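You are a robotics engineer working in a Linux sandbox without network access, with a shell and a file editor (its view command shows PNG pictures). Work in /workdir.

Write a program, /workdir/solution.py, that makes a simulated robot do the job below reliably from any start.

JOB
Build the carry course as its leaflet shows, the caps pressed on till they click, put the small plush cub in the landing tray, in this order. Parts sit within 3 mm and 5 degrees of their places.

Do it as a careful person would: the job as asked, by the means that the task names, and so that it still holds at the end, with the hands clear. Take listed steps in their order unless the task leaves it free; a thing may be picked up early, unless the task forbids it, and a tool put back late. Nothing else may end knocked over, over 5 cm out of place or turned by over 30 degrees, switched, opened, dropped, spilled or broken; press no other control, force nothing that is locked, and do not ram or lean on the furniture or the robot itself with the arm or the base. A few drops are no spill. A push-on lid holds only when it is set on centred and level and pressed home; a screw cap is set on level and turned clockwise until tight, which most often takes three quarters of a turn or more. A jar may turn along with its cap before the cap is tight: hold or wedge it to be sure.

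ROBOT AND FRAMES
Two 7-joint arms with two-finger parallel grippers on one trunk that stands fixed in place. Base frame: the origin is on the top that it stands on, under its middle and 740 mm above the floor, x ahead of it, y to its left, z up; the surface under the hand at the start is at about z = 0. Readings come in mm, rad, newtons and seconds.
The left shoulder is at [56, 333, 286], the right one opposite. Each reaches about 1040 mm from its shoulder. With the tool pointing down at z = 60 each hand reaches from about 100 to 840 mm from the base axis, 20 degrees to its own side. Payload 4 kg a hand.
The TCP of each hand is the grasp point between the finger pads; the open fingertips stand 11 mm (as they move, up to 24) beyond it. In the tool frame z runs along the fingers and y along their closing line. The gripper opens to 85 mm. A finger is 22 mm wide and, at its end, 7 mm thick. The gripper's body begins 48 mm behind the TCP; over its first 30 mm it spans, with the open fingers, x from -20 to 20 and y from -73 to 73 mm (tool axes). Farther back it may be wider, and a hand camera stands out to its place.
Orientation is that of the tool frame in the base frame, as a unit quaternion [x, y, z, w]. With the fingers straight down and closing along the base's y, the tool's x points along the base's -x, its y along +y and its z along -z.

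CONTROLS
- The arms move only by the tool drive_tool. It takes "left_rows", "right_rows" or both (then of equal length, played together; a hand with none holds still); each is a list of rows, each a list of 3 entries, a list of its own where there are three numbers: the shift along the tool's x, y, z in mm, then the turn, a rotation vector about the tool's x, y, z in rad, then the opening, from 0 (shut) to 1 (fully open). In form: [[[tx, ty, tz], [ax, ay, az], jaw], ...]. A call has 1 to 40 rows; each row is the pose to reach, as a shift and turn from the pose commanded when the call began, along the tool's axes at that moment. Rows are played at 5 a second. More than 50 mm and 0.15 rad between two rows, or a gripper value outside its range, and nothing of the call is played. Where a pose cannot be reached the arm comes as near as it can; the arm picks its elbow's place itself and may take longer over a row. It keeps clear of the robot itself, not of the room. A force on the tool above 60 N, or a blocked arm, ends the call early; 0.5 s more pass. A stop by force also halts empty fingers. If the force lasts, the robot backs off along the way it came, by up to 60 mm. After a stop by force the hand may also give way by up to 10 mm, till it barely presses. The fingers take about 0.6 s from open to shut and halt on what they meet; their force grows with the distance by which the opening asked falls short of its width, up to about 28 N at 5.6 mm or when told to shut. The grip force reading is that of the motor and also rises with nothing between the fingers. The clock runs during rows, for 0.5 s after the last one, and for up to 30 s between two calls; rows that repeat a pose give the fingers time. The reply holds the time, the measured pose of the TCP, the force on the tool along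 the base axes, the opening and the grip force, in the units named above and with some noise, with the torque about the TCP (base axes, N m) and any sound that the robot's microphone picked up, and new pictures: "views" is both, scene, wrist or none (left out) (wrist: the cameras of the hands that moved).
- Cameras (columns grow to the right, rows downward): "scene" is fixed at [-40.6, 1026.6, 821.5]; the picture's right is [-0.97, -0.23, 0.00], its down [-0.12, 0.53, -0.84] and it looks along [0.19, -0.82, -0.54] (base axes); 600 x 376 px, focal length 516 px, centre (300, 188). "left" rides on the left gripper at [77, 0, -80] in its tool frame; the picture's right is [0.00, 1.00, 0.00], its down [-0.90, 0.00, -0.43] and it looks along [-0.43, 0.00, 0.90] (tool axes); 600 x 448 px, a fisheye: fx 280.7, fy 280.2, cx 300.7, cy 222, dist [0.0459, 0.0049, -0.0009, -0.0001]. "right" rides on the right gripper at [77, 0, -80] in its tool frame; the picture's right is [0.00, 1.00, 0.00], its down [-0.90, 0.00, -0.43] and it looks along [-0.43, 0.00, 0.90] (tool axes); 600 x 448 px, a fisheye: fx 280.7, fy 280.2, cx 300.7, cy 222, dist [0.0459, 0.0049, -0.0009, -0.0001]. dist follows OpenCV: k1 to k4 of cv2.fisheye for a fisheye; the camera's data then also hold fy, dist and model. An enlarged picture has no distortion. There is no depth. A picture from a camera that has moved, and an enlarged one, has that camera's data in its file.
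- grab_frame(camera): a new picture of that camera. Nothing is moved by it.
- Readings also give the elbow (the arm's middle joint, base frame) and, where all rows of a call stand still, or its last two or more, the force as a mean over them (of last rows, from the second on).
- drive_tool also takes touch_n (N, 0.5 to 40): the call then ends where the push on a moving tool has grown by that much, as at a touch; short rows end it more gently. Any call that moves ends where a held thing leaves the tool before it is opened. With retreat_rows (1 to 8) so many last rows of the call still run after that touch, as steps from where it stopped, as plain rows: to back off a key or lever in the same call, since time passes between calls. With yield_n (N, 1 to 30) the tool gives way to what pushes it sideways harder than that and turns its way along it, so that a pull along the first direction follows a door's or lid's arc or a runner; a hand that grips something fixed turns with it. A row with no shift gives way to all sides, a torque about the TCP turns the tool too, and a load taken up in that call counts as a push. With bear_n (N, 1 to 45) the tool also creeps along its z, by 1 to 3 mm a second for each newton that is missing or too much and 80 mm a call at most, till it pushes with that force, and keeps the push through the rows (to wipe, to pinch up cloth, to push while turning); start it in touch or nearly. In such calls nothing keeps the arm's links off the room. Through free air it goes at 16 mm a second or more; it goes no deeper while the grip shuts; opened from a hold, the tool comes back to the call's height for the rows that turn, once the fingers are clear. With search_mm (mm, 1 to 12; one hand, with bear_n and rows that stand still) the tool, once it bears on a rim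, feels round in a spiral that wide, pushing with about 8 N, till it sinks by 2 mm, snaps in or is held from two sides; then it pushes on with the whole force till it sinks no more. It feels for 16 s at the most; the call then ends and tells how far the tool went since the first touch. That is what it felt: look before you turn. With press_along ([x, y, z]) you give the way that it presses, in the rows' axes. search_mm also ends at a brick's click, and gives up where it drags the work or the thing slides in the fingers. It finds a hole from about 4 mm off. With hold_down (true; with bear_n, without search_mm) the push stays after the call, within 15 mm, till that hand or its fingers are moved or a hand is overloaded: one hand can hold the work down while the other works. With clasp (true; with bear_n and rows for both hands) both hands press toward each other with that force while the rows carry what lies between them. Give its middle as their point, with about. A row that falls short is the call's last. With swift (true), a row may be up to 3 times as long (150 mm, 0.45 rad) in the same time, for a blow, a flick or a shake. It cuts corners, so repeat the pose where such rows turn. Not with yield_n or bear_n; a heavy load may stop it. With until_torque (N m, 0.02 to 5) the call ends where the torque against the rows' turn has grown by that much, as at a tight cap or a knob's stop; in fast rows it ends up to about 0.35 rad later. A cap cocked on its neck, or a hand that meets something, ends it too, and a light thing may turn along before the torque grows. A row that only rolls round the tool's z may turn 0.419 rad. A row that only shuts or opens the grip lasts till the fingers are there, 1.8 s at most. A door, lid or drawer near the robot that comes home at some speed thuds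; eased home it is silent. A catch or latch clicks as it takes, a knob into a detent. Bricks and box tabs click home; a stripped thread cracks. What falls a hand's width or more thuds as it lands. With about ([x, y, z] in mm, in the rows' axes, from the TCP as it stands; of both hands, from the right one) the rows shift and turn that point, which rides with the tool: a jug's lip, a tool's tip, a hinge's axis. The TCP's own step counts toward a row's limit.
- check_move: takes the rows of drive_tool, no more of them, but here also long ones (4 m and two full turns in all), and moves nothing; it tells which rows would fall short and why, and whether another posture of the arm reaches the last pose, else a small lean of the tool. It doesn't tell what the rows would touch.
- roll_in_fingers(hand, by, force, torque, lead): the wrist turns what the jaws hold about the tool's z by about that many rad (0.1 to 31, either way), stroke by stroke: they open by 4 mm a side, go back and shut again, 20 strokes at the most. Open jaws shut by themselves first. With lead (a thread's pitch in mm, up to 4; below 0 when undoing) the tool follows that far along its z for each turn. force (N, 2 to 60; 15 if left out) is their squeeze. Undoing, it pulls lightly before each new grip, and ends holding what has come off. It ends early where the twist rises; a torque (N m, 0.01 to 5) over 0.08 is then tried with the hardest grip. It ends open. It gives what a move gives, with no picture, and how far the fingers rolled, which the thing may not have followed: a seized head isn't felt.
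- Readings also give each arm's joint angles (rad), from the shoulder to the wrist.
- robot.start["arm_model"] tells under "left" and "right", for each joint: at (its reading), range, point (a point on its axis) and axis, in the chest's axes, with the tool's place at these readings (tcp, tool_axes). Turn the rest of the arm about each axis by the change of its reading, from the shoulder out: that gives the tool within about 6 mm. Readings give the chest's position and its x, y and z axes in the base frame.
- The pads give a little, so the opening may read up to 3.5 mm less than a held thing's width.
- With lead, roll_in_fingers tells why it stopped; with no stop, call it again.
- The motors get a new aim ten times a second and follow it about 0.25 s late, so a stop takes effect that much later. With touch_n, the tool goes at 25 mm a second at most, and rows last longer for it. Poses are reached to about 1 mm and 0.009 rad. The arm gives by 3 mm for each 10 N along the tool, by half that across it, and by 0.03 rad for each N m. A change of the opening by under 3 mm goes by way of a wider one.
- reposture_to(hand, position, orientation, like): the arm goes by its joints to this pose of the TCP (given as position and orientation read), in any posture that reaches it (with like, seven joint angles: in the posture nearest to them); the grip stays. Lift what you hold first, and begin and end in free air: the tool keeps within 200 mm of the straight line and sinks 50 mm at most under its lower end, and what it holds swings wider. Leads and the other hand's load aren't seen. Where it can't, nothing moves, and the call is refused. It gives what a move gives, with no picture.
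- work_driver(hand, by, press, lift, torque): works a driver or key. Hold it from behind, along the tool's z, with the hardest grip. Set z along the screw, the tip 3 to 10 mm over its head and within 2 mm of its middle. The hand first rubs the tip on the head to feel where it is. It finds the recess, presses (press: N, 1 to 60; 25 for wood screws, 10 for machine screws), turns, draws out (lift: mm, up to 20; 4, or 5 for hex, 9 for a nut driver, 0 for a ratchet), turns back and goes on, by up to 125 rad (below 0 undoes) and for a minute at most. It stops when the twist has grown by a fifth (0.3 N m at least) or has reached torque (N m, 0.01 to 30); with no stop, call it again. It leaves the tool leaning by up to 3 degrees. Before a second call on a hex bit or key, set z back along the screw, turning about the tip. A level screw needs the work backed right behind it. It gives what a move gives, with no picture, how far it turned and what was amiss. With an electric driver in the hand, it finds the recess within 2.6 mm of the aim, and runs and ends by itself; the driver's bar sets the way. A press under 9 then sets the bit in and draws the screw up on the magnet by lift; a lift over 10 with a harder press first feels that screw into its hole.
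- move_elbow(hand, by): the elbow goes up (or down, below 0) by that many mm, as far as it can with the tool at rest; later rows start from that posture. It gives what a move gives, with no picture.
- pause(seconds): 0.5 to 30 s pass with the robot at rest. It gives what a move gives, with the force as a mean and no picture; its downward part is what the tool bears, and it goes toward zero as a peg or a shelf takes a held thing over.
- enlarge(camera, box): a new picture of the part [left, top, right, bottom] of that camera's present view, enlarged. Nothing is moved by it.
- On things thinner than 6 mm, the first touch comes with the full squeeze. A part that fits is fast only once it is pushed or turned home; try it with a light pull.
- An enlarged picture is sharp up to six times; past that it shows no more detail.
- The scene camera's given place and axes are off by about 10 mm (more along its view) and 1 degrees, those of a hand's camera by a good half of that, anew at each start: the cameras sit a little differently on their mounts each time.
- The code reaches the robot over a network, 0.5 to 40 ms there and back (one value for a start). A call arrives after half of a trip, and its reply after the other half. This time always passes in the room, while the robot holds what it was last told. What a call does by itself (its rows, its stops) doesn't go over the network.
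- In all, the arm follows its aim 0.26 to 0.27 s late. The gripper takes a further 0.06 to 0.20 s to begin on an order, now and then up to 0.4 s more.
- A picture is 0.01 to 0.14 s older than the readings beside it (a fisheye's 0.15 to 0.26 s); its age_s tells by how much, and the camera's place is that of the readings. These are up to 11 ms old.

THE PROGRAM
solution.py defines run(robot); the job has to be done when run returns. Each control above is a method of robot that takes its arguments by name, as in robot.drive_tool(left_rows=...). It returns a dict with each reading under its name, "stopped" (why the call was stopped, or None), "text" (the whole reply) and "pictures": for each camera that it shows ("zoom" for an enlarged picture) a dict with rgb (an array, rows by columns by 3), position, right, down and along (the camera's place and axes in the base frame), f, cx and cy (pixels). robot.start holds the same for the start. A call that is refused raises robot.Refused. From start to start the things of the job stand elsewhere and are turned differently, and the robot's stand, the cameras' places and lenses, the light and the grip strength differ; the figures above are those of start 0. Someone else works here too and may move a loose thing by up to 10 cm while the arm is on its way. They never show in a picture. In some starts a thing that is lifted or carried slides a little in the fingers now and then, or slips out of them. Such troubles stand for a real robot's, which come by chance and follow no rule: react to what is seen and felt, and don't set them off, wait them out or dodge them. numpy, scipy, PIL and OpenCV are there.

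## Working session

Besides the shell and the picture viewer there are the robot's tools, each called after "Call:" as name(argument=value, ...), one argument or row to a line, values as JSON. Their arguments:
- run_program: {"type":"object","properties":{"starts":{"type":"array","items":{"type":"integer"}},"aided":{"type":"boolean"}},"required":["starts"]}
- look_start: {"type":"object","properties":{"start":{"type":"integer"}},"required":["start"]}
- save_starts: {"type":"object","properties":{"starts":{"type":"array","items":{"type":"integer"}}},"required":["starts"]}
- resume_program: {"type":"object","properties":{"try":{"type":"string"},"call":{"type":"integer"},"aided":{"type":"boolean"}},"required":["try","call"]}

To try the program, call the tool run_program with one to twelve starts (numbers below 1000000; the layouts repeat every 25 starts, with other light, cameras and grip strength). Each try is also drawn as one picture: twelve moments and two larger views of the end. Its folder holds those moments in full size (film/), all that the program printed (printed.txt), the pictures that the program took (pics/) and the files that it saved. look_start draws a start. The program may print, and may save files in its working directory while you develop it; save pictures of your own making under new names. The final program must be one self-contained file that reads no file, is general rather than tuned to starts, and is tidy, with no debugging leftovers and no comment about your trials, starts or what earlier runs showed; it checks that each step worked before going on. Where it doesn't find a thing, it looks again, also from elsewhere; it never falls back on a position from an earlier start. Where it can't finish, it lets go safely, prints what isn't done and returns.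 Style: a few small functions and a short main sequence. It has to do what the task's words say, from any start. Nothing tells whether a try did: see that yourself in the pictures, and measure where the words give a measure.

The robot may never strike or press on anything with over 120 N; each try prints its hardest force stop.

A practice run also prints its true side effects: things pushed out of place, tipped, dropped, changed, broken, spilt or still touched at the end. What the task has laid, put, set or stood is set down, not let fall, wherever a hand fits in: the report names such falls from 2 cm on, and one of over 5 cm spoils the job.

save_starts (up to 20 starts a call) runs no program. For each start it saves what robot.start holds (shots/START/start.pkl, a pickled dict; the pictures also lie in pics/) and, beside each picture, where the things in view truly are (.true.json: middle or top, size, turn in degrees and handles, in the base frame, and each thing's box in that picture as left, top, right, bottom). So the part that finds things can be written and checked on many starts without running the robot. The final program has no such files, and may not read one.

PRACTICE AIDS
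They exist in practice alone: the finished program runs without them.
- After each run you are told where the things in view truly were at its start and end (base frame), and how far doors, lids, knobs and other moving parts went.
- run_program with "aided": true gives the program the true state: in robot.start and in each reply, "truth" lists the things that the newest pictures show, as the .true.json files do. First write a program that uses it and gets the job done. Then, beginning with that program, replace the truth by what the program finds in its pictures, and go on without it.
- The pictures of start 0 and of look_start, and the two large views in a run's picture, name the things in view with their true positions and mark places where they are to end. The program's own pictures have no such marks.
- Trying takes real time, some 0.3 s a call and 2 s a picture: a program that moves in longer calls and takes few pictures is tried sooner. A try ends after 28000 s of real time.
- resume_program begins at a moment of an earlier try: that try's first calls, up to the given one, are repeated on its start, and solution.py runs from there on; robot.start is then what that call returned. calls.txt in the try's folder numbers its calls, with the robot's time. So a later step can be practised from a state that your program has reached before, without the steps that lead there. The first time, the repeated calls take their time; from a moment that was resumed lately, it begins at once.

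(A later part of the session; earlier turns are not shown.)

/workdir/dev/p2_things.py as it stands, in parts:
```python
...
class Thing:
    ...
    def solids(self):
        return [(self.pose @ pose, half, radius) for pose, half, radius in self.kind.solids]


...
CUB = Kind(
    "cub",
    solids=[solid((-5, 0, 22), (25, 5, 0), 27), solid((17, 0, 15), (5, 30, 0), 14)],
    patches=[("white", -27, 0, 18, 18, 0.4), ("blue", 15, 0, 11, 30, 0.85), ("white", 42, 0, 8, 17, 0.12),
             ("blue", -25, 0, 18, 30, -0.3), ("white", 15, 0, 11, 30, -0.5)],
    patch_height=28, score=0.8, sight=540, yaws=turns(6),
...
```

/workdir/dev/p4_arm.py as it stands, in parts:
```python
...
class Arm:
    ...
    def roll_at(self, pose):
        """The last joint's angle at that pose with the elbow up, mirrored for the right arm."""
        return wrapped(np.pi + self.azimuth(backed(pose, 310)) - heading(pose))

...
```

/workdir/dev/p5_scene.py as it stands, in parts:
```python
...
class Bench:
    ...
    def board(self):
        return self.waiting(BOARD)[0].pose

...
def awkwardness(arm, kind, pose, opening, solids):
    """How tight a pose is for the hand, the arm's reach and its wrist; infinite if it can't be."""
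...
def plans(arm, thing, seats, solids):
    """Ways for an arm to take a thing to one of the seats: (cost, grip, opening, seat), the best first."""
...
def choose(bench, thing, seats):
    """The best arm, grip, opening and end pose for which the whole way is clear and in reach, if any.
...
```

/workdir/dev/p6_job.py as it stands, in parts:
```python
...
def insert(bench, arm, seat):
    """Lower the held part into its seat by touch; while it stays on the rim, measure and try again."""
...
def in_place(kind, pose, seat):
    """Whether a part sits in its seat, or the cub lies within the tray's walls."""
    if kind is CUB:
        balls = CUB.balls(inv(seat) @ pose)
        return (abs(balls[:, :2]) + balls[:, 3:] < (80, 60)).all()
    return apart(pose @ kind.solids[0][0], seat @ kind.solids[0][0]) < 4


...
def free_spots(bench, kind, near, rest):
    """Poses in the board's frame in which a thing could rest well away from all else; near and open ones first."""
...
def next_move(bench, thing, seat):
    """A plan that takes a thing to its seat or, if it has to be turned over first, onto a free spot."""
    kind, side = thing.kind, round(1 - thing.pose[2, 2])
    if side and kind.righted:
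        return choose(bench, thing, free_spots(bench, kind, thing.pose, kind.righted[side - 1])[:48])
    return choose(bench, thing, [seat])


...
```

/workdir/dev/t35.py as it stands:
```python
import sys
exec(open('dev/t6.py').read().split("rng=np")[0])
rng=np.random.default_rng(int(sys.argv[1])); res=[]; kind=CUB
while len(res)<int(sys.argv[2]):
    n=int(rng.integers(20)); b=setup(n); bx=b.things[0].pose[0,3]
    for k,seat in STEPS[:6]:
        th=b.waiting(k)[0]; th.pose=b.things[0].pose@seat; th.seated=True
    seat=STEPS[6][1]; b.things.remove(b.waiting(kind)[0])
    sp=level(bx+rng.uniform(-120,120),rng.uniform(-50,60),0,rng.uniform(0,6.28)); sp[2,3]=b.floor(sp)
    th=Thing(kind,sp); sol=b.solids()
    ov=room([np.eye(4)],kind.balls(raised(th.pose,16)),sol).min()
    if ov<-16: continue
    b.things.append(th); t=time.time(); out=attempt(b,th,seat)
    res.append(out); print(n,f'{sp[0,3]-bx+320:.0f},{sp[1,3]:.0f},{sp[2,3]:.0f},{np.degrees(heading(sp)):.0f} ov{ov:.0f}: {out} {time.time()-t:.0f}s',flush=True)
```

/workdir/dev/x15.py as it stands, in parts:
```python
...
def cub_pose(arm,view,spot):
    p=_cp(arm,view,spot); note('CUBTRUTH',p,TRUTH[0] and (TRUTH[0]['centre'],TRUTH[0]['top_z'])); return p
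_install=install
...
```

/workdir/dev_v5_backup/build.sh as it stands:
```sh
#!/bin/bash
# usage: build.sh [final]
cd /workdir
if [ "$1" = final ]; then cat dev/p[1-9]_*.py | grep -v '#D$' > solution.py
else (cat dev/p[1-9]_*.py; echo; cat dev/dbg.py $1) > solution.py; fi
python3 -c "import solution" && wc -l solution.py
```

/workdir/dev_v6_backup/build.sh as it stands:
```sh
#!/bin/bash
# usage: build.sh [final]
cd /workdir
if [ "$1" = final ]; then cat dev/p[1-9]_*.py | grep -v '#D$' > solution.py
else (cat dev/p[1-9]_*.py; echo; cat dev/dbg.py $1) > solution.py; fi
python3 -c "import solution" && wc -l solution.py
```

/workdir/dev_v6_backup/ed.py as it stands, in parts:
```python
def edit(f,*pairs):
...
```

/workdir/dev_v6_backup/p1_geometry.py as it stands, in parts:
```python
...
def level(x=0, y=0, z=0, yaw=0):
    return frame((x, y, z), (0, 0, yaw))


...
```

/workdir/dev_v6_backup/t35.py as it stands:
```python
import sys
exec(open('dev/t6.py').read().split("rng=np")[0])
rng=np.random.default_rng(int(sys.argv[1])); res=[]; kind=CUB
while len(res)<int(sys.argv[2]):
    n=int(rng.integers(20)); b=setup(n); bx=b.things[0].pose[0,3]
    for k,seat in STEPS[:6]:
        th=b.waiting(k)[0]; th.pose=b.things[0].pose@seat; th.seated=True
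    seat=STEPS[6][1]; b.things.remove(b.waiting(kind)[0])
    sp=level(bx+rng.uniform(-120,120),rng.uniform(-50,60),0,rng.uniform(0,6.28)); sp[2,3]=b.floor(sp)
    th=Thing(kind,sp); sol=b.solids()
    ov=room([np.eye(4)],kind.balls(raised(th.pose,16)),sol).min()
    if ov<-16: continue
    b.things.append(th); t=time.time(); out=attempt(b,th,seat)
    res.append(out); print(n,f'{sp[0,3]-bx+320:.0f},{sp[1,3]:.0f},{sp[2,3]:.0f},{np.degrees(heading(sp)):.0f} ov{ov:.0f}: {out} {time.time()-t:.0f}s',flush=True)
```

Call:
run_program(
  starts=[65,67,54,57,53,60],
  aided=true,
)

```text
start 65: the program ran to its end; ended at 1133 s after 736 calls; force stops 0; side effects: none; picture: runs/033_start65/film.png
truly, at the start (base frame, mm): hurdle post middle [400.0, 322.0, 69.0], turned -90.0 degrees; hurdle post middle [400.0, 258.0, 69.0], turned -90.0 degrees; striped crossbar middle [232.0, 345.0, 6.0], turned -89.0 degrees; landing tray middle [225.0, -381.0, 17.0], turned -91.0 degrees; post cap middle [171.0, 158.0, 11.0], turned -156.0 degrees; post cap middle [194.0, 56.0, 11.0], turned -30.0 degrees; small plush cub middle [320.0, 122.0, 36.0]; landing tray top [225.0, -381.0, 4.0], turned -91.0 degrees; course leaflet middle [634.0, -50.0, 133.0], turned -109.0 degrees; black lab book middle [630.0, 340.0, 7.0], turned -87.0 degrees
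truly, at the end (base frame, mm): hurdle post middle [262.0, 0.0, 81.0], turned -120.0 degrees; hurdle post middle [378.0, 0.0, 81.0], turned -60.0 degrees; striped crossbar middle [320.0, 0.0, 127.0], turned -90.0 degrees; landing tray middle [319.0, -125.0, 33.0], turned 90.0 degrees; post cap middle [171.0, 158.0, 11.0], turned -156.0 degrees; post cap middle [194.0, 56.0, 11.0], turned -30.0 degrees; small plush cub middle [333.0, -146.0, 40.0]; landing tray top [319.0, -125.0, 20.0], turned 90.0 degrees
the crossbar is not in the fingers; trying again
the crossbar does not show in the fingers; trying again
the crossbar is not in the fingers; trying again
ROUND OK 0 ([319.0, -126.0, 41.0], 66.0)
ROUND OK 1 ([322.0, -123.0, 40.0], 66.0)
the cub is not in the fingers; trying again
the cub is no longer where it was; trying again
the cub is not in the fingers; trying again
the fingers met something on their way to the cub; trying again
ROUND OK 2 ([333.0, -146.0, 40.0], 66.0)
The course is built and the cub lies in the tray.

start 67: the program ran to its end; ended at 616 s after 419 calls; force stops 0; side effects: none; picture: runs/033_start67/film.png
truly, at the start (base frame, mm): hurdle post middle [400.0, 322.0, 69.0], turned -90.0 degrees; hurdle post middle [400.0, 258.0, 69.0], turned -90.0 degrees; striped crossbar middle [190.0, 332.0, 6.0], turned 130.0 degrees; landing tray middle [229.0, -362.0, 17.0], turned -29.0 degrees; post cap middle [393.0, 428.0, 11.0], turned -41.0 degrees; post cap middle [437.0, 344.0, 11.0], turned -78.0 degrees; small plush cub middle [320.0, 122.0, 36.0]; landing tray top [229.0, -362.0, 4.0], turned -29.0 degrees; course leaflet middle [585.0, -78.0, 133.0], turned -83.0 degrees; black lab book middle [630.0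, 340.0, 7.0], turned -87.0 degrees
truly, at the end (base frame, mm): hurdle post middle [262.0, 0.0, 81.0], turned -119.0 degrees; hurdle post middle [378.0, 0.0, 81.0], turned -60.0 degrees; striped crossbar middle [320.0, 0.0, 127.0], turned 90.0 degrees; landing tray middle [320.0, -126.0, 33.0], turned -90.0 degrees; post cap middle [393.0, 428.0, 11.0], turned -41.0 degrees; post cap middle [437.0, 344.0, 11.0], turned -78.0 degrees; small plush cub middle [325.0, -123.0, 40.0]; landing tray top [320.0, -126.0, 20.0], turned -90.0 degrees
ROUND OK 0 ([321.0, -127.0, 40.0], 65.0)
ROUND OK 1 ([320.0, -129.0, 40.0], 67.0)
ROUND OK 2 ([325.0, -123.0, 40.0], 66.0)
The course is built and the cub lies in the tray.

start 54: the program ran to its end; ended at 1622 s after 1046 calls; force stops 0; side effects: none; picture: runs/033_start54/film.png
truly, at the start (base frame, mm): hurdle post middle [400.0, 322.0, 69.0], turned -90.0 degrees; hurdle post middle [400.0, 258.0, 69.0], turned -90.0 degrees; striped crossbar middle [257.0, 326.0, 6.0], turned 88.0 degrees; landing tray middle [300.0, -400.0, 17.0], turned 81.0 degrees; post cap middle [449.0, 292.0, 11.0], turned -12.0 degrees; post cap middle [402.0, 386.0, 11.0], turned 167.0 degrees; small plush cub middle [320.0, 122.0, 36.0]; landing tray top [300.0, -400.0, 4.0], turned 81.0 degrees; course leaflet middle [612.0, -20.0, 133.0], turned -88.0 degrees; black lab book middle [630.0, 340.0, 7.0], turned -87.0 degrees
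truly, at the end (base frame, mm): hurdle post middle [262.0, 0.0, 81.0], turned -120.0 degrees; hurdle post middle [378.0, 0.0, 81.0], turned -60.0 degrees; striped crossbar middle [320.0, 0.0, 127.0], turned 90.0 degrees; landing tray middle [319.0, -125.0, 33.0], turned 90.0 degrees; post cap middle [449.0, 292.0, 11.0], turned -12.0 degrees; post cap middle [402.0, 386.0, 11.0], turned 167.0 degrees; small plush cub middle [317.0, -119.0, 40.0]; landing tray top [319.0, -125.0, 20.0], turned 90.0 degrees
the cub is no longer where it was; trying again
the cub is no longer where it was; trying again
the cub is no longer where it was; trying again
the cub is no longer where it was; trying again
the cub is not in the fingers; trying again
ROUND OK 0 ([320.0, -124.0, 40.0], 66.0)
the cub is no longer where it was; trying again
the cub is no longer where it was; trying again
the cub is no longer where it was; trying again
the cub is no longer where it was; trying again
the cub is no longer where it was; trying again
the cub is no longer where it was; trying again
the cub is no longer where it was; trying again
the cub is no longer where it was; trying again
the cub is no longer where it was; trying again
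the cub is no longer where it was; trying again
the cub is no longer where it was; trying again
the cub is no longer where it was; trying again
the cub is no longer where it was; trying again
the cub is no longer where it was; trying again
the cub is no longer where it was; trying again
ROUND OK 1 ([321.0, -125.0, 40.0], 66.0)
ROUND OK 2 ([317.0, -119.0, 40.0], 66.0)
The course is built and the cub lies in the tray.

start 57: the program ran to its end; ended at 11982 s after 5199 calls; force stops 0; side effects: none; picture: runs/033_start57/film.png
truly, at the start (base frame, mm): hurdle post middle [400.0, 322.0, 69.0], turned -90.0 degrees; hurdle post middle [400.0, 258.0, 69.0], turned -90.0 degrees; striped crossbar middle [312.0, 361.0, 6.0], turned -10.0 degrees; landing tray middle [317.0, -364.0, 17.0], turned 70.0 degrees; post cap middle [450.0, 242.0, 11.0], turned -94.0 degrees; post cap middle [443.0, 97.0, 11.0], turned -65.0 degrees; small plush cub middle [320.0, 122.0, 36.0]; landing tray top [317.0, -364.0, 4.0], turned 70.0 degrees; black lab book middle [630.0, 340.0, 7.0], turned -87.0 degrees; course leaflet middle [638.0, -68.0, 133.0], turned -92.0 degrees
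truly, at the end (base frame, mm): hurdle post middle [262.0, 0.0, 81.0], turned -120.0 degrees; hurdle post middle [378.0, 0.0, 81.0], turned -47.0 degrees; striped crossbar middle [320.0, 0.0, 127.0], turned -90.0 degrees; landing tray middle [320.0, -125.0, 33.0], turned 90.0 degrees; post cap middle [450.0, 242.0, 11.0], turned -94.0 degrees; post cap middle [443.0, 97.0, 11.0], turned -65.0 degrees; small plush cub middle [318.0, -127.0, 40.0]; landing tray top [320.0, -125.0, 20.0], turned 90.0 degrees
the cub is not in the fingers; trying again
the fingers met something on their way to the cub; trying again
the fingers met something on their way to the cub; trying again
the fingers met something on their way to the cub; trying again
the cub is not in the fingers; trying again
the fingers met something on their way to the cub; trying again
the cub is no longer where it was; trying again
the fingers met something on their way to the cub; trying again
the cub does not sit in its place; trying again
ROUND OK 0 ([319.0, -127.0, 40.0], 66.0)
the cub is not in the fingers; trying again
ROUND OK 1 ([319.0, -131.0, 40.0], 66.0)
ROUND OK 2 ([318.0, -127.0, 40.0], 66.0)
The course is built and the cub lies in the tray.

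start 53: the program ran to its end; ended at 877 s after 539 calls; force stops 0; side effects: none; picture: runs/033_start53/film.png
truly, at the start (base frame, mm): hurdle post middle [300.0, 322.0, 69.0], turned -90.0 degrees; hurdle post middle [300.0, 258.0, 69.0], turned -90.0 degrees; striped crossbar middle [191.0, 366.0, 6.0], turned 132.0 degrees; landing tray middle [258.0, -345.0, 17.0], turned 22.0 degrees; post cap middle [337.0, 372.0, 11.0], turned 62.0 degrees; post cap middle [44.0, 110.0, 11.0], turned 164.0 degrees; small plush cub middle [220.0, 122.0, 36.0]; landing tray top [258.0, -345.0, 4.0], turned 22.0 degrees; course leaflet middle [542.0, -23.0, 133.0], turned -81.0 degrees; black lab book middle [530.0, 340.0, 7.0], turned -87.0 degrees
truly, at the end (base frame, mm): hurdle post middle [162.0, 0.0, 81.0], turned -120.0 degrees; hurdle post middle [278.0, -1.0, 81.0], turned -59.0 degrees; striped crossbar middle [220.0, -1.0, 127.0], turned 90.0 degrees; landing tray middle [219.0, -125.0, 33.0], turned -90.0 degrees; post cap middle [337.0, 372.0, 11.0], turned 62.0 degrees; post cap middle [44.0, 110.0, 11.0], turned 164.0 degrees; small plush cub middle [209.0, -140.0, 40.0]; landing tray top [219.0, -125.0, 20.0], turned -90.0 degrees; white lab book middle [530.0, -450.0, 7.0], turned -94.0 degrees; black lab book middle [530.0, 340.0, 7.0], turned -87.0 degrees
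ROUND OK 0 ([222.0, -122.0, 41.0], 67.0)
ROUND OK 1 ([220.0, -123.0, 40.0], 66.0)
the fingers met something on their way to the cub; trying again
ROUND OK 2 ([209.0, -140.0, 40.0], 66.0)
The course is built and the cub lies in the tray.

start 60: the program ran to its end; ended at 1356 s after 856 calls; force stops 0; side effects: none; picture: runs/033_start60/film.png
truly, at the start (base frame, mm): hurdle post middle [400.0, 322.0, 69.0], turned -90.0 degrees; hurdle post middle [400.0, 258.0, 69.0], turned -90.0 degrees; striped crossbar middle [135.0, 209.0, 6.0], turned -167.0 degrees; landing tray middle [358.0, -404.0, 17.0], turned -98.0 degrees; post cap middle [177.0, -11.0, 11.0], turned -143.0 degrees; post cap middle [483.0, 97.0, 11.0], turned -32.0 degrees; small plush cub middle [320.0, 122.0, 36.0]; landing tray top [358.0, -404.0, 4.0], turned -98.0 degrees; course leaflet middle [639.0, -51.0, 133.0], turned -98.0 degrees; black lab book middle [630.0, 340.0, 7.0], turned -87.0 degrees
truly, at the end (base frame, mm): hurdle post middle [262.0, 0.0, 81.0], turned 120.0 degrees; hurdle post middle [378.0, 0.0, 81.0], turned -58.0 degrees; striped crossbar middle [320.0, 0.0, 127.0], turned -90.0 degrees; landing tray middle [319.0, -125.0, 33.0], turned -90.0 degrees; post cap middle [177.0, -11.0, 11.0], turned -143.0 degrees; post cap middle [483.0, 97.0, 11.0], turned -32.0 degrees; small plush cub middle [328.0, -116.0, 40.0]; landing tray top [319.0, -125.0, 20.0], turned -90.0 degrees
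the cub is not in the fingers; trying again
the cub is not in the fingers; trying again
the cub is not in the fingers; trying again
the cub is not in the fingers; trying again
the cub is not in the fingers; trying again
the cub is not in the fingers; trying again
the fingers met something on their way to the cub; trying again
no hand can get at the cub; trying again
the fingers met something on their way to the cub; trying again
no hand can get at the cub; trying again
the cub is not in the fingers; trying again
the cub is not in the fingers; trying again
the cub is not in the fingers; trying again
the cub is not in the fingers; trying again
the cub is no longer where it was; trying again
the cub is not in the fingers; trying again
the cub is no longer where it was; trying again
the cub is not in the fingers; trying again
ROUND OK 0 ([333.0, -147.0, 40.0], 66.0)
ROUND OK 1 ([318.0, -116.0, 40.0], 66.0)
ROUND OK 2 ([328.0, -116.0, 40.0], 66.0)
The course is built and the cub lies in the tray.
```

```bash
cd /workdir; for s in 54 60; do echo == $s; grep -E 'CUBTRUTH|!!!!|chosen|DROPPED|gripped|shove' runs/033_start$s/log.txt | sed -n '/CUBTRUTH/,$p' | sed -E 's/\[([0-9]+) [0-9]+s\]/\1/; s/; trying again//; s/\.[0-9]//g; s/CUBTRUTH/T/; s/!!!! the cub/!!/' | awk '{printf "%s%s", ($2=="T"?"\n":" | "), substr($0,1,($2=="chosen"?48:70))}' | head -48; done
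```

```text
== 54

254 T (321,126,16 y96 t0) ([320, 122, 36], 62) | 255 chosen left 173 (322,114,56 y-84 t0) (320,-1 | 267 gripped (317,113,57 y-84 t0) 12 10 07 | 273 DROPPED (344,31,173 y-85 t0)
284 T (348,36,16 y-78 t0) ([344, 36, 36], 62) | 289 chosen right 172 (130,131,40 y-90 t0) (319,- | 298 chosen right 173 (344,53,58 y102 t24) (129,1 | 309 gripped (344,48,59 y96 t24) 12 9 -13
333 T (351,51,16 y-90 t0) ([345, 53, 36], 62) | 338 chosen right 172 (130,131,40 y-90 t0) (319,- | 347 chosen right 166 (351,68,58 y90 t24) (129,10 | 357 gripped (344,65,57 y90 t24) 11 10 1
385 T (351,66,16 y-84 t0) ([348, 66, 36], 62) | 390 chosen right 235 (348,86,57 y-84 t36) (319,- | 397 !! is no longer where it was
412 T (351,66,16 y-84 t0) ([348, 66, 36], 62) | 417 chosen right 295 (348,86,57 y-84 t36) (319,- | 424 !! is no longer where it was
439 T (351,66,16 y-84 t0) ([348, 66, 36], 62) | 444 chosen right 345 (343,101,57 y-54 t36) (323, | 451 !! is no longer where it was
470 T (351,66,16 y-84 t0) ([348, 66, 36], 62) | 475 chosen right 355 (348,86,57 y-84 t36) (319,- | 482 !! is no longer where it was
497 T (351,66,16 y-84 t0) ([348, 66, 36], 62) | 502 chosen right 172 (130,131,40 y-90 t0) (319,- | 507 chosen left 277 (348,86,67 y-84 t36) (130,99 | 521 gripped (342,74,69 y-71 t36) 5 1 -3 | 522 !! is not in the fingers
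535 T (354,87,16 y-66 t0) ([351, 87, 36], 62) | 536 chosen left 189 (349,98,56 y-66 t0) (320,-13 | 547 gripped (346,99,57 y-71 t0) 11 12 -06 | 558 !!!! ROUND OK 0 ([320, -124, 40], 66)
568 T (321,-129,16 y90 t0) ([320, -124, 40], 66) | 569 chosen left 245 (321,-141,56 y90 t0) (320,-1 | 579 gripped (321,-135,57 y90 t0) 12 12 -0 | 584 DROPPED (333,-16,164 y73 t0)
595 T (216,315,0 y168 t0) ([390, 182, 328], 363) | 598 chosen left 196 (233,311,42 y168 t24) (320,- | 604 !! is no longer where it was
617 T (225,324,0 y-174 t0) ([387, 177, 329], 363) | 618 chosen left 199 (242,325,42 y-174 t24) (320, | 624 !! is no longer where it was
637 T (216,318,0 y162 t0) ([388, 178, 333], 368) | 642 chosen right 194 (230,313,41 y162 t12) (319, | 648 !! is no longer where it was
667 T (219,321,0 y168 t0) ([387, 173, 332], 365) | 668 chosen left 23 (236,317,52 y168 t24) (320,-1 | 674 !! is no longer where it was
687 T (225,315,0 y168 t0) ([386, 176, 332], 367) | 692 chosen right 243 (236,312,40 y168 t0) (319,- | 698 !! is no longer where it was
717 T (228,321,0 y-174 t0) ([388, 177, 330], 364) | 722 chosen right 304 (254,322,41 y-144 t12) (318 | 728 !! is no longer where it was
743 T (228,321,0 y-174 t0) ([390, 175, 328], 362) | 748 chosen right 352 (253,316,41 y-114 t36) (312 | 754 !! is no longer where it was
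769 T (228,315,0 y174 t0) ([392, 175, 328], 363) | 770 chosen left 196 (245,313,42 y174 t24) (320,- | 776 !! is no longer where it was
789 T (234,324,0 y-174 t0) ([392, 177, 329], 364) | 794 chosen right 313 (259,326,41 y-174 t12) (319 | 800 !! is no longer where it was
819 T (237,324,0 y-174 t0) ([391, 178, 330], 365) | 820 chosen left 191 (254,325,42 y-174 t24) (320, | 826 !! is no longer where it was
839 T (240,333,0 y-174 t0) ([391, 179, 333], 368) | 840 chosen left 217 (254,334,51 y-174 t12) (320, | 846 !! is no longer where it was
859 T (243,336,0 y-174 t0) ([394, 178, 331], 366) | 860 chosen left 242 (257,337,41 y-174 t12) (320, | 866 !! is no longer where it was
879 T (246,339,0 y-174 t0) ([398, 174, 327], 363) | 884 chosen right 306 (272,340,41 y-144 t12) (318 | 890 !! is no longer where it was
905 T (246,342,0 y-174 t0) ([395, 176, 326], 362) | 910 chosen right 315 (271,344,41 y-174 t12) (319 | 917 !! is no longer where it was
936 T (249,351,0 y-168 t0) ([392, 176, 327], 363) | 937 chosen left 185 (263,354,41 y-168 t12) (320, | 943 !! is no longer where it was
956 T (306,411,0 y-174 t0) ([306, 411, 20], 46) | 957 chosen left 176 (317,412,40 y-174 t0) (320,- | 967 gripped (317,410,42 y-179 t0) 11 10 0 | 978 !!!! ROUND OK 1 ([321, -125, 40], 66)
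988 T (321,-129,16 y90 t0) ([321, -125, 40], 66) | 993 chosen right 268 (321,-143,57 y-90 t12) (319 | 1004 gripped (316,-135,57 y-96 t11) 12 13 06 | 1009 DROPPED (348,-95,165 y16 t0)
1022 T (318,-99,16 y-6 t0) ([313, -99, 42], 70) | 1023 chosen left 285 (306,-97,66 y174 t0) (320,- | 1032 gripped (306,-96,67 y168 t0) 11 9 -01 | 1042 !!!! ROUND OK 2 ([317, -119, 40], 66) | 1042 !!!! The course is built and the cub lies in the tray.== 60

229 T (321,126,16 y96 t0) ([320, 122, 36], 62) | 230 chosen left 17 (322,114,56 y-84 t0) (319,-11 | 239 gripped (316,114,56 y-84 t0) 12 9 08 | 246 DROPPED (328,-93,171 y179 t0)
257 T (305,-121,22 y84 t0) ([307, -127, 40], 67) | 258 chosen left 303 (303,-139,74 y84 t24) (318,- | 268 gripped (305,-143,74 y89 t23) 8 4 0 | 272 !! is not in the fingers
291 T (303,-135,16 y72 t0) ([303, -139, 40], 66) | 292 chosen right 496 (299,-161,68 y-168 t24) (32 | 301 gripped (288,-162,68 y174 t24) 9 2 05 | 302 !! is not in the fingers
315 T (303,-144,16 y78 t0) ([306, -145, 40], 66) | 320 chosen left 528 (298,-166,68 y78 t24) (318,- | 329 gripped (298,-165,72 y78 t24) 10 3 09 | 330 !! is not in the fingers
345 T (303,-144,16 y72 t0) ([305, -147, 40], 67) | 346 chosen right 56 (294,-171,66 y132 t0) (319,- | 355 gripped (294,-171,66 y132 t0) 11 7 -07 | 356 !! is not in the fingers
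369 T (297,-147,16 y72 t0) ([301, -150, 40], 67) | 374 chosen left 604 (284,-170,68 y132 t24) (313, | 383 gripped (288,-171,70 y138 t23) 8 3 05 | 384 !! is not in the fingers
399 T (300,-147,16 y78 t0) ([300, -151, 40], 66) | 400 chosen right 415 (298,-153,68 y78 t24) (319, | 409 gripped (299,-154,72 y84 t23) 6 1 -01 | 410 !! is not in the fingers
423 T (303,-150,16 y84 t0) ([303, -151, 40], 65) | 424 chosen right 493 (300,-178,56 y-66 t0) (319, | 432 !!!! the fingers met something on their way to the cub
453 T (303,-150,16 y84 t0) ([303, -151, 40], 66) | 453 !!!! no hand can get at the cub
471 T (303,-150,16 y84 t0) ([303, -151, 40], 66) | 476 chosen left 482 (300,-178,56 y114 t0) (318,- | 484 !!!! the fingers met something on their way to the cub
503 T (300,-150,16 y78 t0) ([303, -151, 40], 66) | 503 !!!! no hand can get at the cub
521 T (300,-150,16 y78 t0) ([303, -151, 40], 66) | 522 chosen right 47 (298,-156,68 y78 t24) (319,- | 531 gripped (299,-151,72 y83 t24) 10 1 08 | 532 !! is not in the fingers
545 T (297,-150,16 y78 t0) ([301, -152, 40], 66) | 546 chosen right 655 (295,-182,68 y138 t24) (324 | 555 gripped (299,-176,71 y143 t24) 10 4 -01 | 556 !! is not in the fingers
569 T (300,-150,16 y78 t0) ([299, -152, 40], 67) | 574 chosen left 475 (298,-156,68 y78 t24) (318,- | 583 gripped (300,-153,72 y83 t24) 10 1 -0 | 584 !! is not in the fingers
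599 T (297,-150,16 y78 t0) ([300, -152, 40], 66) | 600 chosen right 715 (295,-182,68 y138 t24) (324 | 609 gripped (295,-176,71 y126 t24) 11 5 0 | 612 !! is not in the fingers
625 T (336,-144,16 y102 t0) ([335, -147, 40], 66) | 626 chosen right 568 (348,-179,66 y132 t46) (324 | 632 !! is no longer where it was
647 T (337,-138,28 y102 t0) ([335, -147, 40], 66) | 648 chosen left 23 (339,-147,79 y102 t12) (318,- | 658 gripped (339,-155,79 y107 t11) 10 0 -0 | 659 !! is not in the fingers
674 T (336,-144,16 y102 t0) ([335, -148, 40], 66) | 675 chosen right 628 (348,-179,66 y132 t46) (324 | 681 !! is no longer where it was
696 T (337,-138,28 y102 t0) ([335, -148, 40], 66) | 701 chosen right 239 (340,-152,79 y-78 t12) (319 | 710 gripped (336,-155,80 y-78 t12) 5 1 0 | 711 !! is not in the fingers
724 T (333,-144,16 y108 t0) ([333, -147, 40], 66) | 724 !!!! ROUND OK 0 ([333, -147, 40], 66)
734 T (330,-147,16 y108 t0) ([333, -147, 40], 66) | 739 chosen right 354 (335,-163,68 y-72 t24) (319 | 749 gripped (335,-161,68 y-71 t23) 11 6 -0 | 754 DROPPED (320,-54,162 y133 t0)
767 T (293,-85,28 y-24 t0) ([291, -83, 56], 92) | 768 chosen left 299 (288,-83,80 y156 t24) (319,- | 777 gripped (286,-80,80 y144 t23) 13 12 -07 | 787 !!!! ROUND OK 1 ([318, -116, 40], 66)
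800 T (315,-120,16 y-84 t0) ([318, -116, 40], 66) | 801 chosen left 267 (313,-108,56 y96 t0) (319,-1 | 810 gripped (314,-108,57 y96 t0) 12 10 -03 | 815 DROPPED (310,-19,159 y19 t0)
832 T (240,-45,16 y-126 t0) ([253, -42, 49], 89) | 833 chosen right 398 (256,-27,68 y-96 t24) (321, | 842 gripped (264,-32,67 y-114 t23) 13 12 -09 | 852 !!!! ROUND OK 2 ([328, -116, 40], 66) | 852 !!!! The course is built and the cub lies in the tray.
```

```bash
cd /workdir; for s in 57; do echo == $s; grep -E 'CUBTRUTH|!!!!|DROPPED|gripped|shove' runs/033_start$s/log.txt | sed -n '/CUBTRUTH/,$p' | sed -E 's/; trying again//; s/\.[0-9]+//g; s/CUBTRUTH/T/; s/!!!! the cub/!!/' | awk '{printf "%s%s", ($3=="T"?"\n":" | "), substr($0,1,80)}' | head -30; done; echo; grep -c offers runs/033_start57/log.txt; grep -c "   no" runs/033_start57/log.txt;  grep "   no" runs/033_start57/log.txt | awk '{print $(NF-1),$NF}' | sort | uniq -c; grep " check" runs/033_start57/log.txt | sed -E 's/[0-9]+/N/g' | cut -c1-200 | sort | uniq -c | sort -rn | head -4; ls -l --time-style=full-iso runs/033_*/film.png | awk '{print $7,$9}'
```

```text
== 57

[237 350s] T (321,126,16 y96 t0) ([320, 122, 36], 62) | [249 368s] gripped (316,114,54 y-84 t0) 12 10 0 | [255 379s] DROPPED (321,-80,169 y-95 t0)
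[272 409s] T (303,-21,16 y-174 t0) ([308, -19, 40], 62) | [287 437s] gripped (327,-23,66 y-108 t45) 10 3 -0 | [288 439s] !! is not in the fingers
[307 472s] T (312,-18,16 y-162 t0) ([315, -15, 38], 61) | [307 472s] shove -3 (306,-90,76 y90 t17) (306,-35,76 y90 t17) False
[339 540s] T (309,-15,16 y-162 t0) ([315, -15, 37], 61) | [339 540s] shove -5 (303,-87,76 y-90 t17) (303,-32,76 y-90 t17) False
[361 586s] T (309,-3,16 y180 t0) ([314, -14, 37], 61) | [361 586s] shove -0 (303,-77,76 y90 t37) (303,-22,76 y90 t37) False
[386 629s] T (318,3,16 y-144 t0) ([321, -1, 36], 62) | [913 1957s] !!!! the fingers met something on their way to the cub
[926 1975s] T (318,3,16 y-144 t0) ([321, -1, 36], 62) | [926 1975s] shove -3 (313,-78,76 y-90 t37) (313,-23,76 y-90 t37) False
[952 2030s] T (318,3,16 y-144 t0) ([322, -1, 36], 62) | [1559 3520s] !!!! the fingers met something on their way to the cub
[1572 3539s] T (318,3,16 y-150 t0) ([322, -1, 36], 62) | [1572 3539s] shove -8 (312,-78,64 y-90 t37) (312,-23,64 y-90 t37) False
[1599 3596s] T (318,3,16 y-144 t0) ([321, -1, 36], 62) | [2191 5048s] !!!! the fingers met something on their way to the cub
[2204 5066s] T (318,3,16 y-144 t0) ([321, -1, 36], 62) | [2204 5066s] shove -2 (333,-76,76 y-75 t37) (319,-23,76 y-75 t37) False
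[2231 5119s] T (318,3,16 y-144 t0) ([321, -1, 36], 62) | [2855 6629s] gripped (346,27,60 y-108 t36) 5 0 0 | [2856 6631s] !! is not in the fingers
[2869 6650s] T (312,-3,16 y-168 t0) ([316, -9, 36], 61) | [2869 6650s] shove -4 (285,-80,76 y75 t37) (300,-27,76 y75 t37) False
[2890 6692s] T (312,0,16 y-168 t0) ([316, -9, 36], 62) | [2890 6692s] shove -2 (306,-78,64 y-90 t37) (306,-23,64 y-90 t37) False
[2916 6739s] T (312,6,16 y-150 t0) ([316, -1, 36], 61) | [3465 8046s] !!!! the fingers met something on their way to the cub
[3478 8065s] T (312,6,16 y-150 t0) ([316, -1, 36], 61) | [3478 8065s] shove -8 (306,-68,76 y-90 t17) (306,-33,76 y-90 t17) False
[3502 8113s] T (312,6,16 y-150 t0) ([316, -1, 36], 61) | [4046 9441s] !! is no longer where it was
[4059 9461s] T (312,6,16 y-150 t0) ([316, -1, 36], 61) | [4605 10771s] !!!! the fingers met something on their way to the cub
[4618 10790s] T (312,6,16 y-150 t0) ([316, -1, 36], 61) | [4618 10790s] shove -6 (286,-71,64 y-105 t37) (301,-18,64 y-105 t37) False
[4639 10834s] T (321,18,16 y-132 t0) ([321, 19, 36], 61) | [4921 11529s] gripped (333,48,58 y108 t24) 10 10 -1
[4960 11605s] T (135,192,0 y96 t0) ([131, 189, 20], 45) | [4973 11623s] gripped (134,173,44 y113 t24) 12 9 -0 | [4984 11640s] !! does not sit in its place
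[4999 11665s] T (327,-129,16 y72 t0) ([325, -132, 40], 66) | [5012 11683s] gripped (320,-138,64 y-107 t0) 12 8 -0 | [5024 11698s] !!!! ROUND OK 0 ([319, -127, 40], 66)
[5036 11717s] T (318,-129,16 y90 t0) ([319, -127, 40], 66) | [5049 11736s] gripped (318,-137,54 y90 t0) 12 11 -0 | [5054 11741s] DROPPED (337,-38,165 y84 t0)
[5071 11770s] T (326,-152,22 y-96 t0) ([329, -150, 47], 71) | [5085 11795s] gripped (327,-134,72 y84 t0) 9 5 0 | [5086 11796s] !! is not in the fingers
[5101 11822s] T (326,-152,22 y-96 t0) ([327, -151, 47], 70) | [5111 11839s] gripped (324,-146,74 y-96 t36) 10 2 -0 | [5121 11851s] !!!! ROUND OK 1 ([319, -131, 40], 66)
[5139 11884s] T (318,-135,16 y-96 t0) ([319, -131, 40], 66) | [5154 11910s] gripped (320,-118,54 y84 t0) 12 13 -1 | [5159 11917s] DROPPED (321,-17,174 y-167 t0)
[5170 11935s] T (477,-147,0 y-42 t0) ([476, -144, 20], 46) | [5184 11959s] gripped (465,-137,42 y138 t12) 10 11 0 | [5195 11976s] !!!! ROUND OK 2 ([318, -127, 40], 66) | [5195 11976s] !!!! The course is built and the cub lies in the tray.
1102
16021
  16021 True False
      2 [N Ns] check left hand would fall short: row N, N (row N: joint N at its end (N is at the shoulder); short by N.N mm and N.N rad; no clear posture reaches the last pose from here; it does with the too
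      1 [N Ns] check left hand would fall short: row N, N, N, N, N (row N: joint N at its end (N is at the shoulder); short by N.N mm and N.N rad; no clear posture reaches the last pose from here; it does wit
      1 [N Ns] check left hand would fall short: row N (row N: joint N at its end (N is at the shoulder); short by N.N mm and N.N rad; no clear posture reaches the last pose from here; it does with the tool t
00:00:00.000000000 runs/033_start53/film.png
00:00:00.000000000 runs/033_start54/film.png
00:00:00.000000000 runs/033_start57/film.png
00:00:00.000000000 runs/033_start60/film.png
00:00:00.000000000 runs/033_start65/film.png
00:00:00.000000000 runs/033_start67/film.png
```

```bash
cd /workdir; python3 - <<'E'
import sys; sys.path.insert(0,'dev'); from ed import edit
edit('p6_',
'''    kind, solids = thing.kind, bench.solids(without=thing)
    if any(plans(arm, thing, [thing.pose], solids) for arm in bench.arms.values()):
        rest = min(kind.rests, key=lambda rest: abs(rest[2, 2] - thing.pose[2, 2]))
        for spot in free_spots(bench, kind, thing.pose, rest)[:80]:
            plan = next_move(bench, Thing(kind, bench.board() @ spot), seat) and choose(bench, thing, [spot])
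            if plan:
                return plan
    return None
''','''    rest = min(thing.kind.rests, key=lambda rest: abs(rest[2, 2] - thing.pose[2, 2]))
    spots = free_spots(bench, thing.kind, thing.pose, rest)[:80]
    if not choose(bench, thing, spots[::5]):
        return None
    useful = (spot for spot in spots if next_move(bench, Thing(thing.kind, bench.board() @ spot), seat))
    return next(filter(None, (choose(bench, thing, [spot]) for spot in islice(useful, 30))), None)
''',
'''    for _ in range(24):
        thing = bench.find''','''    for attempt in range(24):
        thing = bench.find''',
'''            if not plan and kind is CUB and in_place(kind, thing.pose, bench.board() @ seat):
''','''            if kind is CUB and in_place(kind, thing.pose, bench.board() @ seat) and (attempt > 3 or not plan):
''')
edit('p5_',
'''    shares = (0.3, 0.5, 0.73, 1) if top - bottom < 20 else (0.3, 0.5, 0.73) if top - bottom < 70 else ()
''','''    shares = (0.3, 0.5, 0.73, 1) if top - bottom < 70 else ()       # of its height; at its top it is dragged
''',
'''    ends = np.array([seat @ level(yaw=yaw) for seat in seats for yaw in kind.alike])
''','''    ends = np.reshape([seat @ level(yaw=yaw) for seat in seats for yaw in kind.alike], (-1, 4, 4))
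''',
'''    """Of several poses for a held thing, the one that suits the hand best, with its cost."""
    costs = [awkwardness(arm, kind, pose, kind.release, solids) + 0.3 * abs(arm.roll_at(pose))
             if pose[2, 2] < 0 else np.inf for pose in np.array(seats) @ grip]
    return min(costs), seats[np.argmin(costs)]
''','''    """Of several poses for a held thing, the one that suits the hand best, with its cost."""
    rated = ((awkwardness(arm, kind, pose, kind.release, solids) + 0.3 * abs(arm.roll_at(pose)), seat)
             for seat, pose in zip(seats, seats @ grip) if pose[2, 2] < 0)
    return min(rated, key=lambda pair: pair[0], default=(np.inf, None))
''')
E
grep -n "best_end" dev/p*.py; dev/build.sh; (timeout 500 python3 dev/t35.py 1 16 > v/t35.txt 2>&1 &) ; timeout 500 python3 dev/t6.py 3 14 bar cap 2>&1 | tail -15; sleep 20; cat v/t35.txt
```

```text
dev/p5_scene.py:233:def best_end(arm, kind, seats, grip, solids):
dev/p5_scene.py:246:        extra, end = best_end(arm, kind, seats, grip, solids)
dev/p6_job.py:162:            spot = next((s for s in spots if best_end(arm, arm.held, [s], arm.grip, bench.solids()[1:])[0] < 8), None)
1385 solution.py
16 r1 275,36,16,-151: turn l t35/35 136,-70 > NONE 3s
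0 r1 309,-3,16,57: drag 0,-27 t37.2 > turn l t35/35 140,-174 > detour l t43/43 191,-120 > detour l t12/12 141,-180 > turn l t49/35 130,-60 > direct l12.0) 46s
8 r2 335,29,16,-16: drag 14,24 t37.2 > drag 27,7 t17.2 > drag 19,19 t17.2 > detour r t23/23 141,120 > turn r t37/35 130,180 > direct r0.0) 17s
15 r2 345,24,16,105: push -13,-13 t37.2 > push 0,18 t37.2 > detour r t23/23 124,50 > turn r t37/35 130,180 > direct r0.0) 25s
18 r1 400,-24,16,113: detour l t35/35 470,-60 > turn l t35/35 136,-70 > NONE 30s
0 r10 334,-3,16,-82: drag 0,-28 t37.2 > turn r t49/35 130,60 > direct r12.0) 8s
9 r1 355,-15,16,33: drag 0,-27 t37.2 > turn l t35/35 40,-174 > NONE 12s
12 r10 393,-35,16,-133: push 48,13 t37.2 > turn l t48/38 470,60 > direct l0.0) 11s
4 r2 361,27,16,79: drag 19,19 t37.2 > turn r t37/35 130,180 > direct r0.0) 9s
7 r10 347,22,16,-65: push -13,-48 t37.2 > drag 0,-18 t17.2 > turn r t49/35 130,60 > direct r12.0) 16s
18 r2 364,45,16,37: turn l t37/35 470,120 > direct l0.0) 2s
11 r10 302,-2,16,53: push 0,32 t37.2 > NONE 7s
4 r10 285,45,16,99: drag -24,14 t37.2 > detour r t12/12 140,114 > turn r t49/35 130,60 > direct r12.0) 11s
10 r10 303,14,16,71: push 0,18 t37.2 > drag -7,7 t37.2 > detour l t35/35 120,54 > turn r t35/49 130,180 > direct r0.0) 20s
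9 428,-34,0,-19 ov-9: drag 24,-14 t17.2 > direct l24.0) 11s
8 329,-14,16,-76 ov-11: push 0,50 t17.2 > detour r t24/24 130,120 > direct r0.0) 19s
1 316,58,16,-14 ov11: detour r t12/12 130,120 > direct r0.0) 7s
14 433,7,0,42 ov-9: detour r t24/24 360,-360 > direct r0.0) 6s
3 350,35,16,-139 ov-3: detour r t24/24 30,180 > direct r0.0) 9s
18 215,21,0,-53 ov-8: detour r t12/12 130,-120 > direct l0.0) 9s
4 262,42,16,-177 ov-7: detour r t24/24 130,120 > direct r0.0) 8s
11 323,33,16,53 ov5: drag 7,27 t17.2 > detour r t12/12 130,120 > direct r0.0) 17s
10 364,37,16,69 ov-14: detour r t24/24 130,120 > direct r0.0) 14s
4 407,46,16,170 ov-1: direct l46.0) 3s
14 353,39,16,-13 ov-11: direct l46.0) 2s
17 316,48,16,152 ov11: detour r t24/24 130,120 > direct r0.0) 8s
9 398,47,16,-122 ov-4: drag 7,27 t17.2 > direct l12.0) 13s
17 215,41,0,59 ov-5: direct r36.0) 2s
16 290,-15,16,-111 ov-12: push 0,50 t17.2 > detour r t24/24 130,120 > direct r0.0) 28s
7 408,20,16,-68 ov-15: direct l24.0) 1s
```

```bash
cd /workdir; rm -rf /tmp/old; mkdir -p /tmp/old; cp -r dev_v6_backup /tmp/old/dev; ln -s /workdir/shots /tmp/old/shots; ln -s /workdir/runs /tmp/old/runs; cd /tmp/old; timeout 550 python3 dev/t6.py 3 14 bar cap 2>&1 | tail -15; cat dev/t4.py | head -40
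```

```text
16 r1 275,36,16,-151: turn l t35/35 136,-70 > detour l t43/43 169,-120 > turn l t35/49 130,-180 > direct l0.0) 24s
0 r1 309,-3,16,57: push 0,-32 t37.2 > turn l t35/35 140,-174 > detour l t43/43 191,-120 > detour l t12/12 141,-180 > turn l t49/35 130,-60 > direct l12.0) 227s
8 r2 335,29,16,-16: push 8,30 t37.2 > push 35,35 t37.2 > turn r t23/49 240,300 > direct r12.0) 8s
15 r2 345,24,16,105: detour r t37/37 476,50 > turn r t23/49 240,300 > direct r12.0) 27s
18 r1 400,-24,16,113: detour l t35/35 470,-60 > turn l t35/35 136,-70 > detour l t43/43 169,-120 > turn l t35/49 130,-180 > direct l0.0) 50s
0 r10 334,-3,16,-82: push 0,-32 t37.2 > turn r t49/35 130,60 > direct r12.0) 7s
exec(open('dev/t1.py').read())
from col import truth
class Fake:
    Refused=ValueError
    def __init__(s,n): s.start=pickle.load(open(f'shots/{n}/start.pkl','rb'))
def setup(n,robot=None):
    b=Bench(robot or Fake(n)); T=truth(n)
    bx=[t for t in T if 'cub' in t['name']][0]['centre'][0]; B=level(bx,0)
    for a in b.arms.values(): a.board=B
    b.things=[Thing(BOARD,B),Thing(HOLDER,level(bx+80,290,0,np.pi/2)),Thing(CUB,level(bx,125,16,np.pi/2))]
    b.things+=[Thing(BOOKS[0],level(bx+310,340,0,0.052)),Thing(BOOKS[1],level(bx+310,-450,0,-0.07))]
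    b.things+=[Thing(POST,b.things[1].pose@h) for h in HOLDER_HOLES]
    for t in T:
        x,y,z=t['centre']; a=np.radians(t.get('yaw',0))
        if 'cap' in t['name']: b.things.append(Thing(CAP,level(x,y)))
        if 'bar' in t['name']: b.things.append(Thing(BAR,level(x,y,0,a+np.pi/2)))
        if 'tray' in t['name']: b.things.append(Thing(TRAY,level(x,y,0,a)))
        if 'leaf' in t['name']: b.things.append(Thing(LEAFLET,level(x,y,0,a+np.pi/2)@level(-96)))
    return b
if __name__=='__main__':
  for n in map(int,sys.argv[1:]):
    b=setup(n); print('start',n)
    for kind,seat in STEPS:
        th=b.waiting(kind)[0]; sol=b.solids(th); t=time.time(); out=[]
        for a in b.arms.values():
            P=plans(a,th,[a.board@seat@level(yaw=y) for y in kind.alike],sol); ok=None
            lo=next(l for l in LOOKOUTS if l[0]==a.side); S=downward(*lo[1:3],HIGH,lo[3])
            for i,(c,g,o,e) in enumerate(P[:30]):
                p=th.pose@g
                r1=next(a.routes(S,hover(kind,p),a.roll_at(S),hand_balls(o),b.solids()),None)
                r2=next(a.routes(lifted(p),above_seat(kind,e@g),a.roll_at(p),loaded_balls(kind,g),sol),None)
                if r1 and r2: ok=f'{a.side[0]}{i} {c:.1f} {show(p)} o{o} h{max(q[2,3] for q in r2):.0f}'; break
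            out.append(ok or f'{a.side[0]} none/{len(P)}')
        print('  ',kind.name,' | '.join(out),f'{time.time()-t:.0f}s')
        th.pose=a.board@seat; th.seated=True
```

```bash
cd /workdir; python3 - <<'E'
import sys; sys.path.insert(0,'dev'); from ed import edit
edit('p6_','choose(bench, thing, spots[::5])','choose(bench, thing, spots)',
'for spot in islice(useful, 30))','for spot in useful)')
edit('p5_',
'''    shares = (0.3, 0.5, 0.73, 1) if top - bottom < 70 else ()       # of its height; at its top it is dragged
''','''    shares = (0.3, 0.5, 0.73) * int(top - bottom < 70) + (1,) * int(top - bottom < 20 or kind is CUB)   # of its height
''')
E
dev/build.sh; (timeout 560 python3 dev/t35.py 1 16 > v/t35.txt 2>&1 &) ; timeout 560 python3 dev/t6.py 3 14 bar cap 2>&1 | tail -15; cat v/t35.txt
```

```text
1385 solution.py
16 r1 275,36,16,-151: turn l t35/35 136,-70 > NONE 2s
0 r1 309,-3,16,57: push 0,-32 t37.2 > turn l t35/35 140,-174 > detour l t43/43 191,-120 > detour l t12/12 141,-180 > turn l t49/35 130,-60 > direct l12.0) 50s
8 r2 335,29,16,-16: push 8,30 t37.2 > push 35,35 t37.2 > turn r t23/49 240,300 > direct r12.0) 8s
15 r2 345,24,16,105: push -13,-13 t37.2 > push 0,18 t37.2 > detour r t23/23 124,50 > turn r t37/35 130,180 > direct r0.0) 26s
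18 r1 400,-24,16,113: detour l t35/35 470,-60 > turn l t35/35 136,-70 > NONE 37s
0 r10 334,-3,16,-82: push 0,-32 t37.2 > turn r t49/35 130,60 > direct r12.0) 8s
9 r1 355,-15,16,33: NONE 6s
12 r10 393,-35,16,-133: push 48,13 t37.2 > turn l t48/38 470,60 > direct l0.0) 11s
4 r2 361,27,16,79: push -30,8 t37.2 > detour r t23/23 124,50 > turn r t37/35 130,180 > direct r0.0) 18s
7 r10 347,22,16,-65: push -13,-48 t37.2 > detour l t35/35 124,-110 > turn l t35/49 130,60 > direct r12.0) 22s
18 r2 364,45,16,37: turn l t37/35 470,120 > direct l0.0) 2s
11 r10 302,-2,16,53: push 0,32 t37.2 > NONE 7s
4 r10 285,45,16,99: push 27,-16 t37.2 > push 13,-13 t37.2 > push -5,-17 t17.2 > push 0,-32 t37.2 > NONE 17s
10 r10 303,14,16,71: push 0,18 t37.2 > NONE 7s
9 428,-34,0,-19 ov-9: drag 24,-14 t17.2 > direct l24.0) 13s
8 329,-14,16,-76 ov-11: push 0,50 t17.2 > detour r t24/24 130,120 > direct r0.0) 32s
1 316,58,16,-14 ov11: detour r t12/12 130,120 > direct r0.0) 16s
14 433,7,0,42 ov-9: detour r t24/24 360,-360 > direct r0.0) 7s
3 350,35,16,-139 ov-3: detour r t24/24 30,180 > direct r0.0) 15s
18 215,21,0,-53 ov-8: detour r t12/12 130,-120 > direct l0.0) 14s
4 262,42,16,-177 ov-7: detour r t24/24 130,120 > direct r0.0) 15s
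11 323,33,16,53 ov5: drag 7,27 t17.2 > detour r t12/12 130,120 > direct r0.0) 22s
10 364,37,16,69 ov-14: detour r t24/24 130,120 > direct r0.0) 18s
4 407,46,16,170 ov-1: direct l46.0) 4s
14 353,39,16,-13 ov-11: direct l46.0) 2s
17 316,48,16,152 ov11: detour r t24/24 130,120 > direct r0.0) 15s
9 398,47,16,-122 ov-4: detour r t12/12 30,180 > direct r0.0) 13s
17 215,41,0,59 ov-5: direct r36.0) 2s
```

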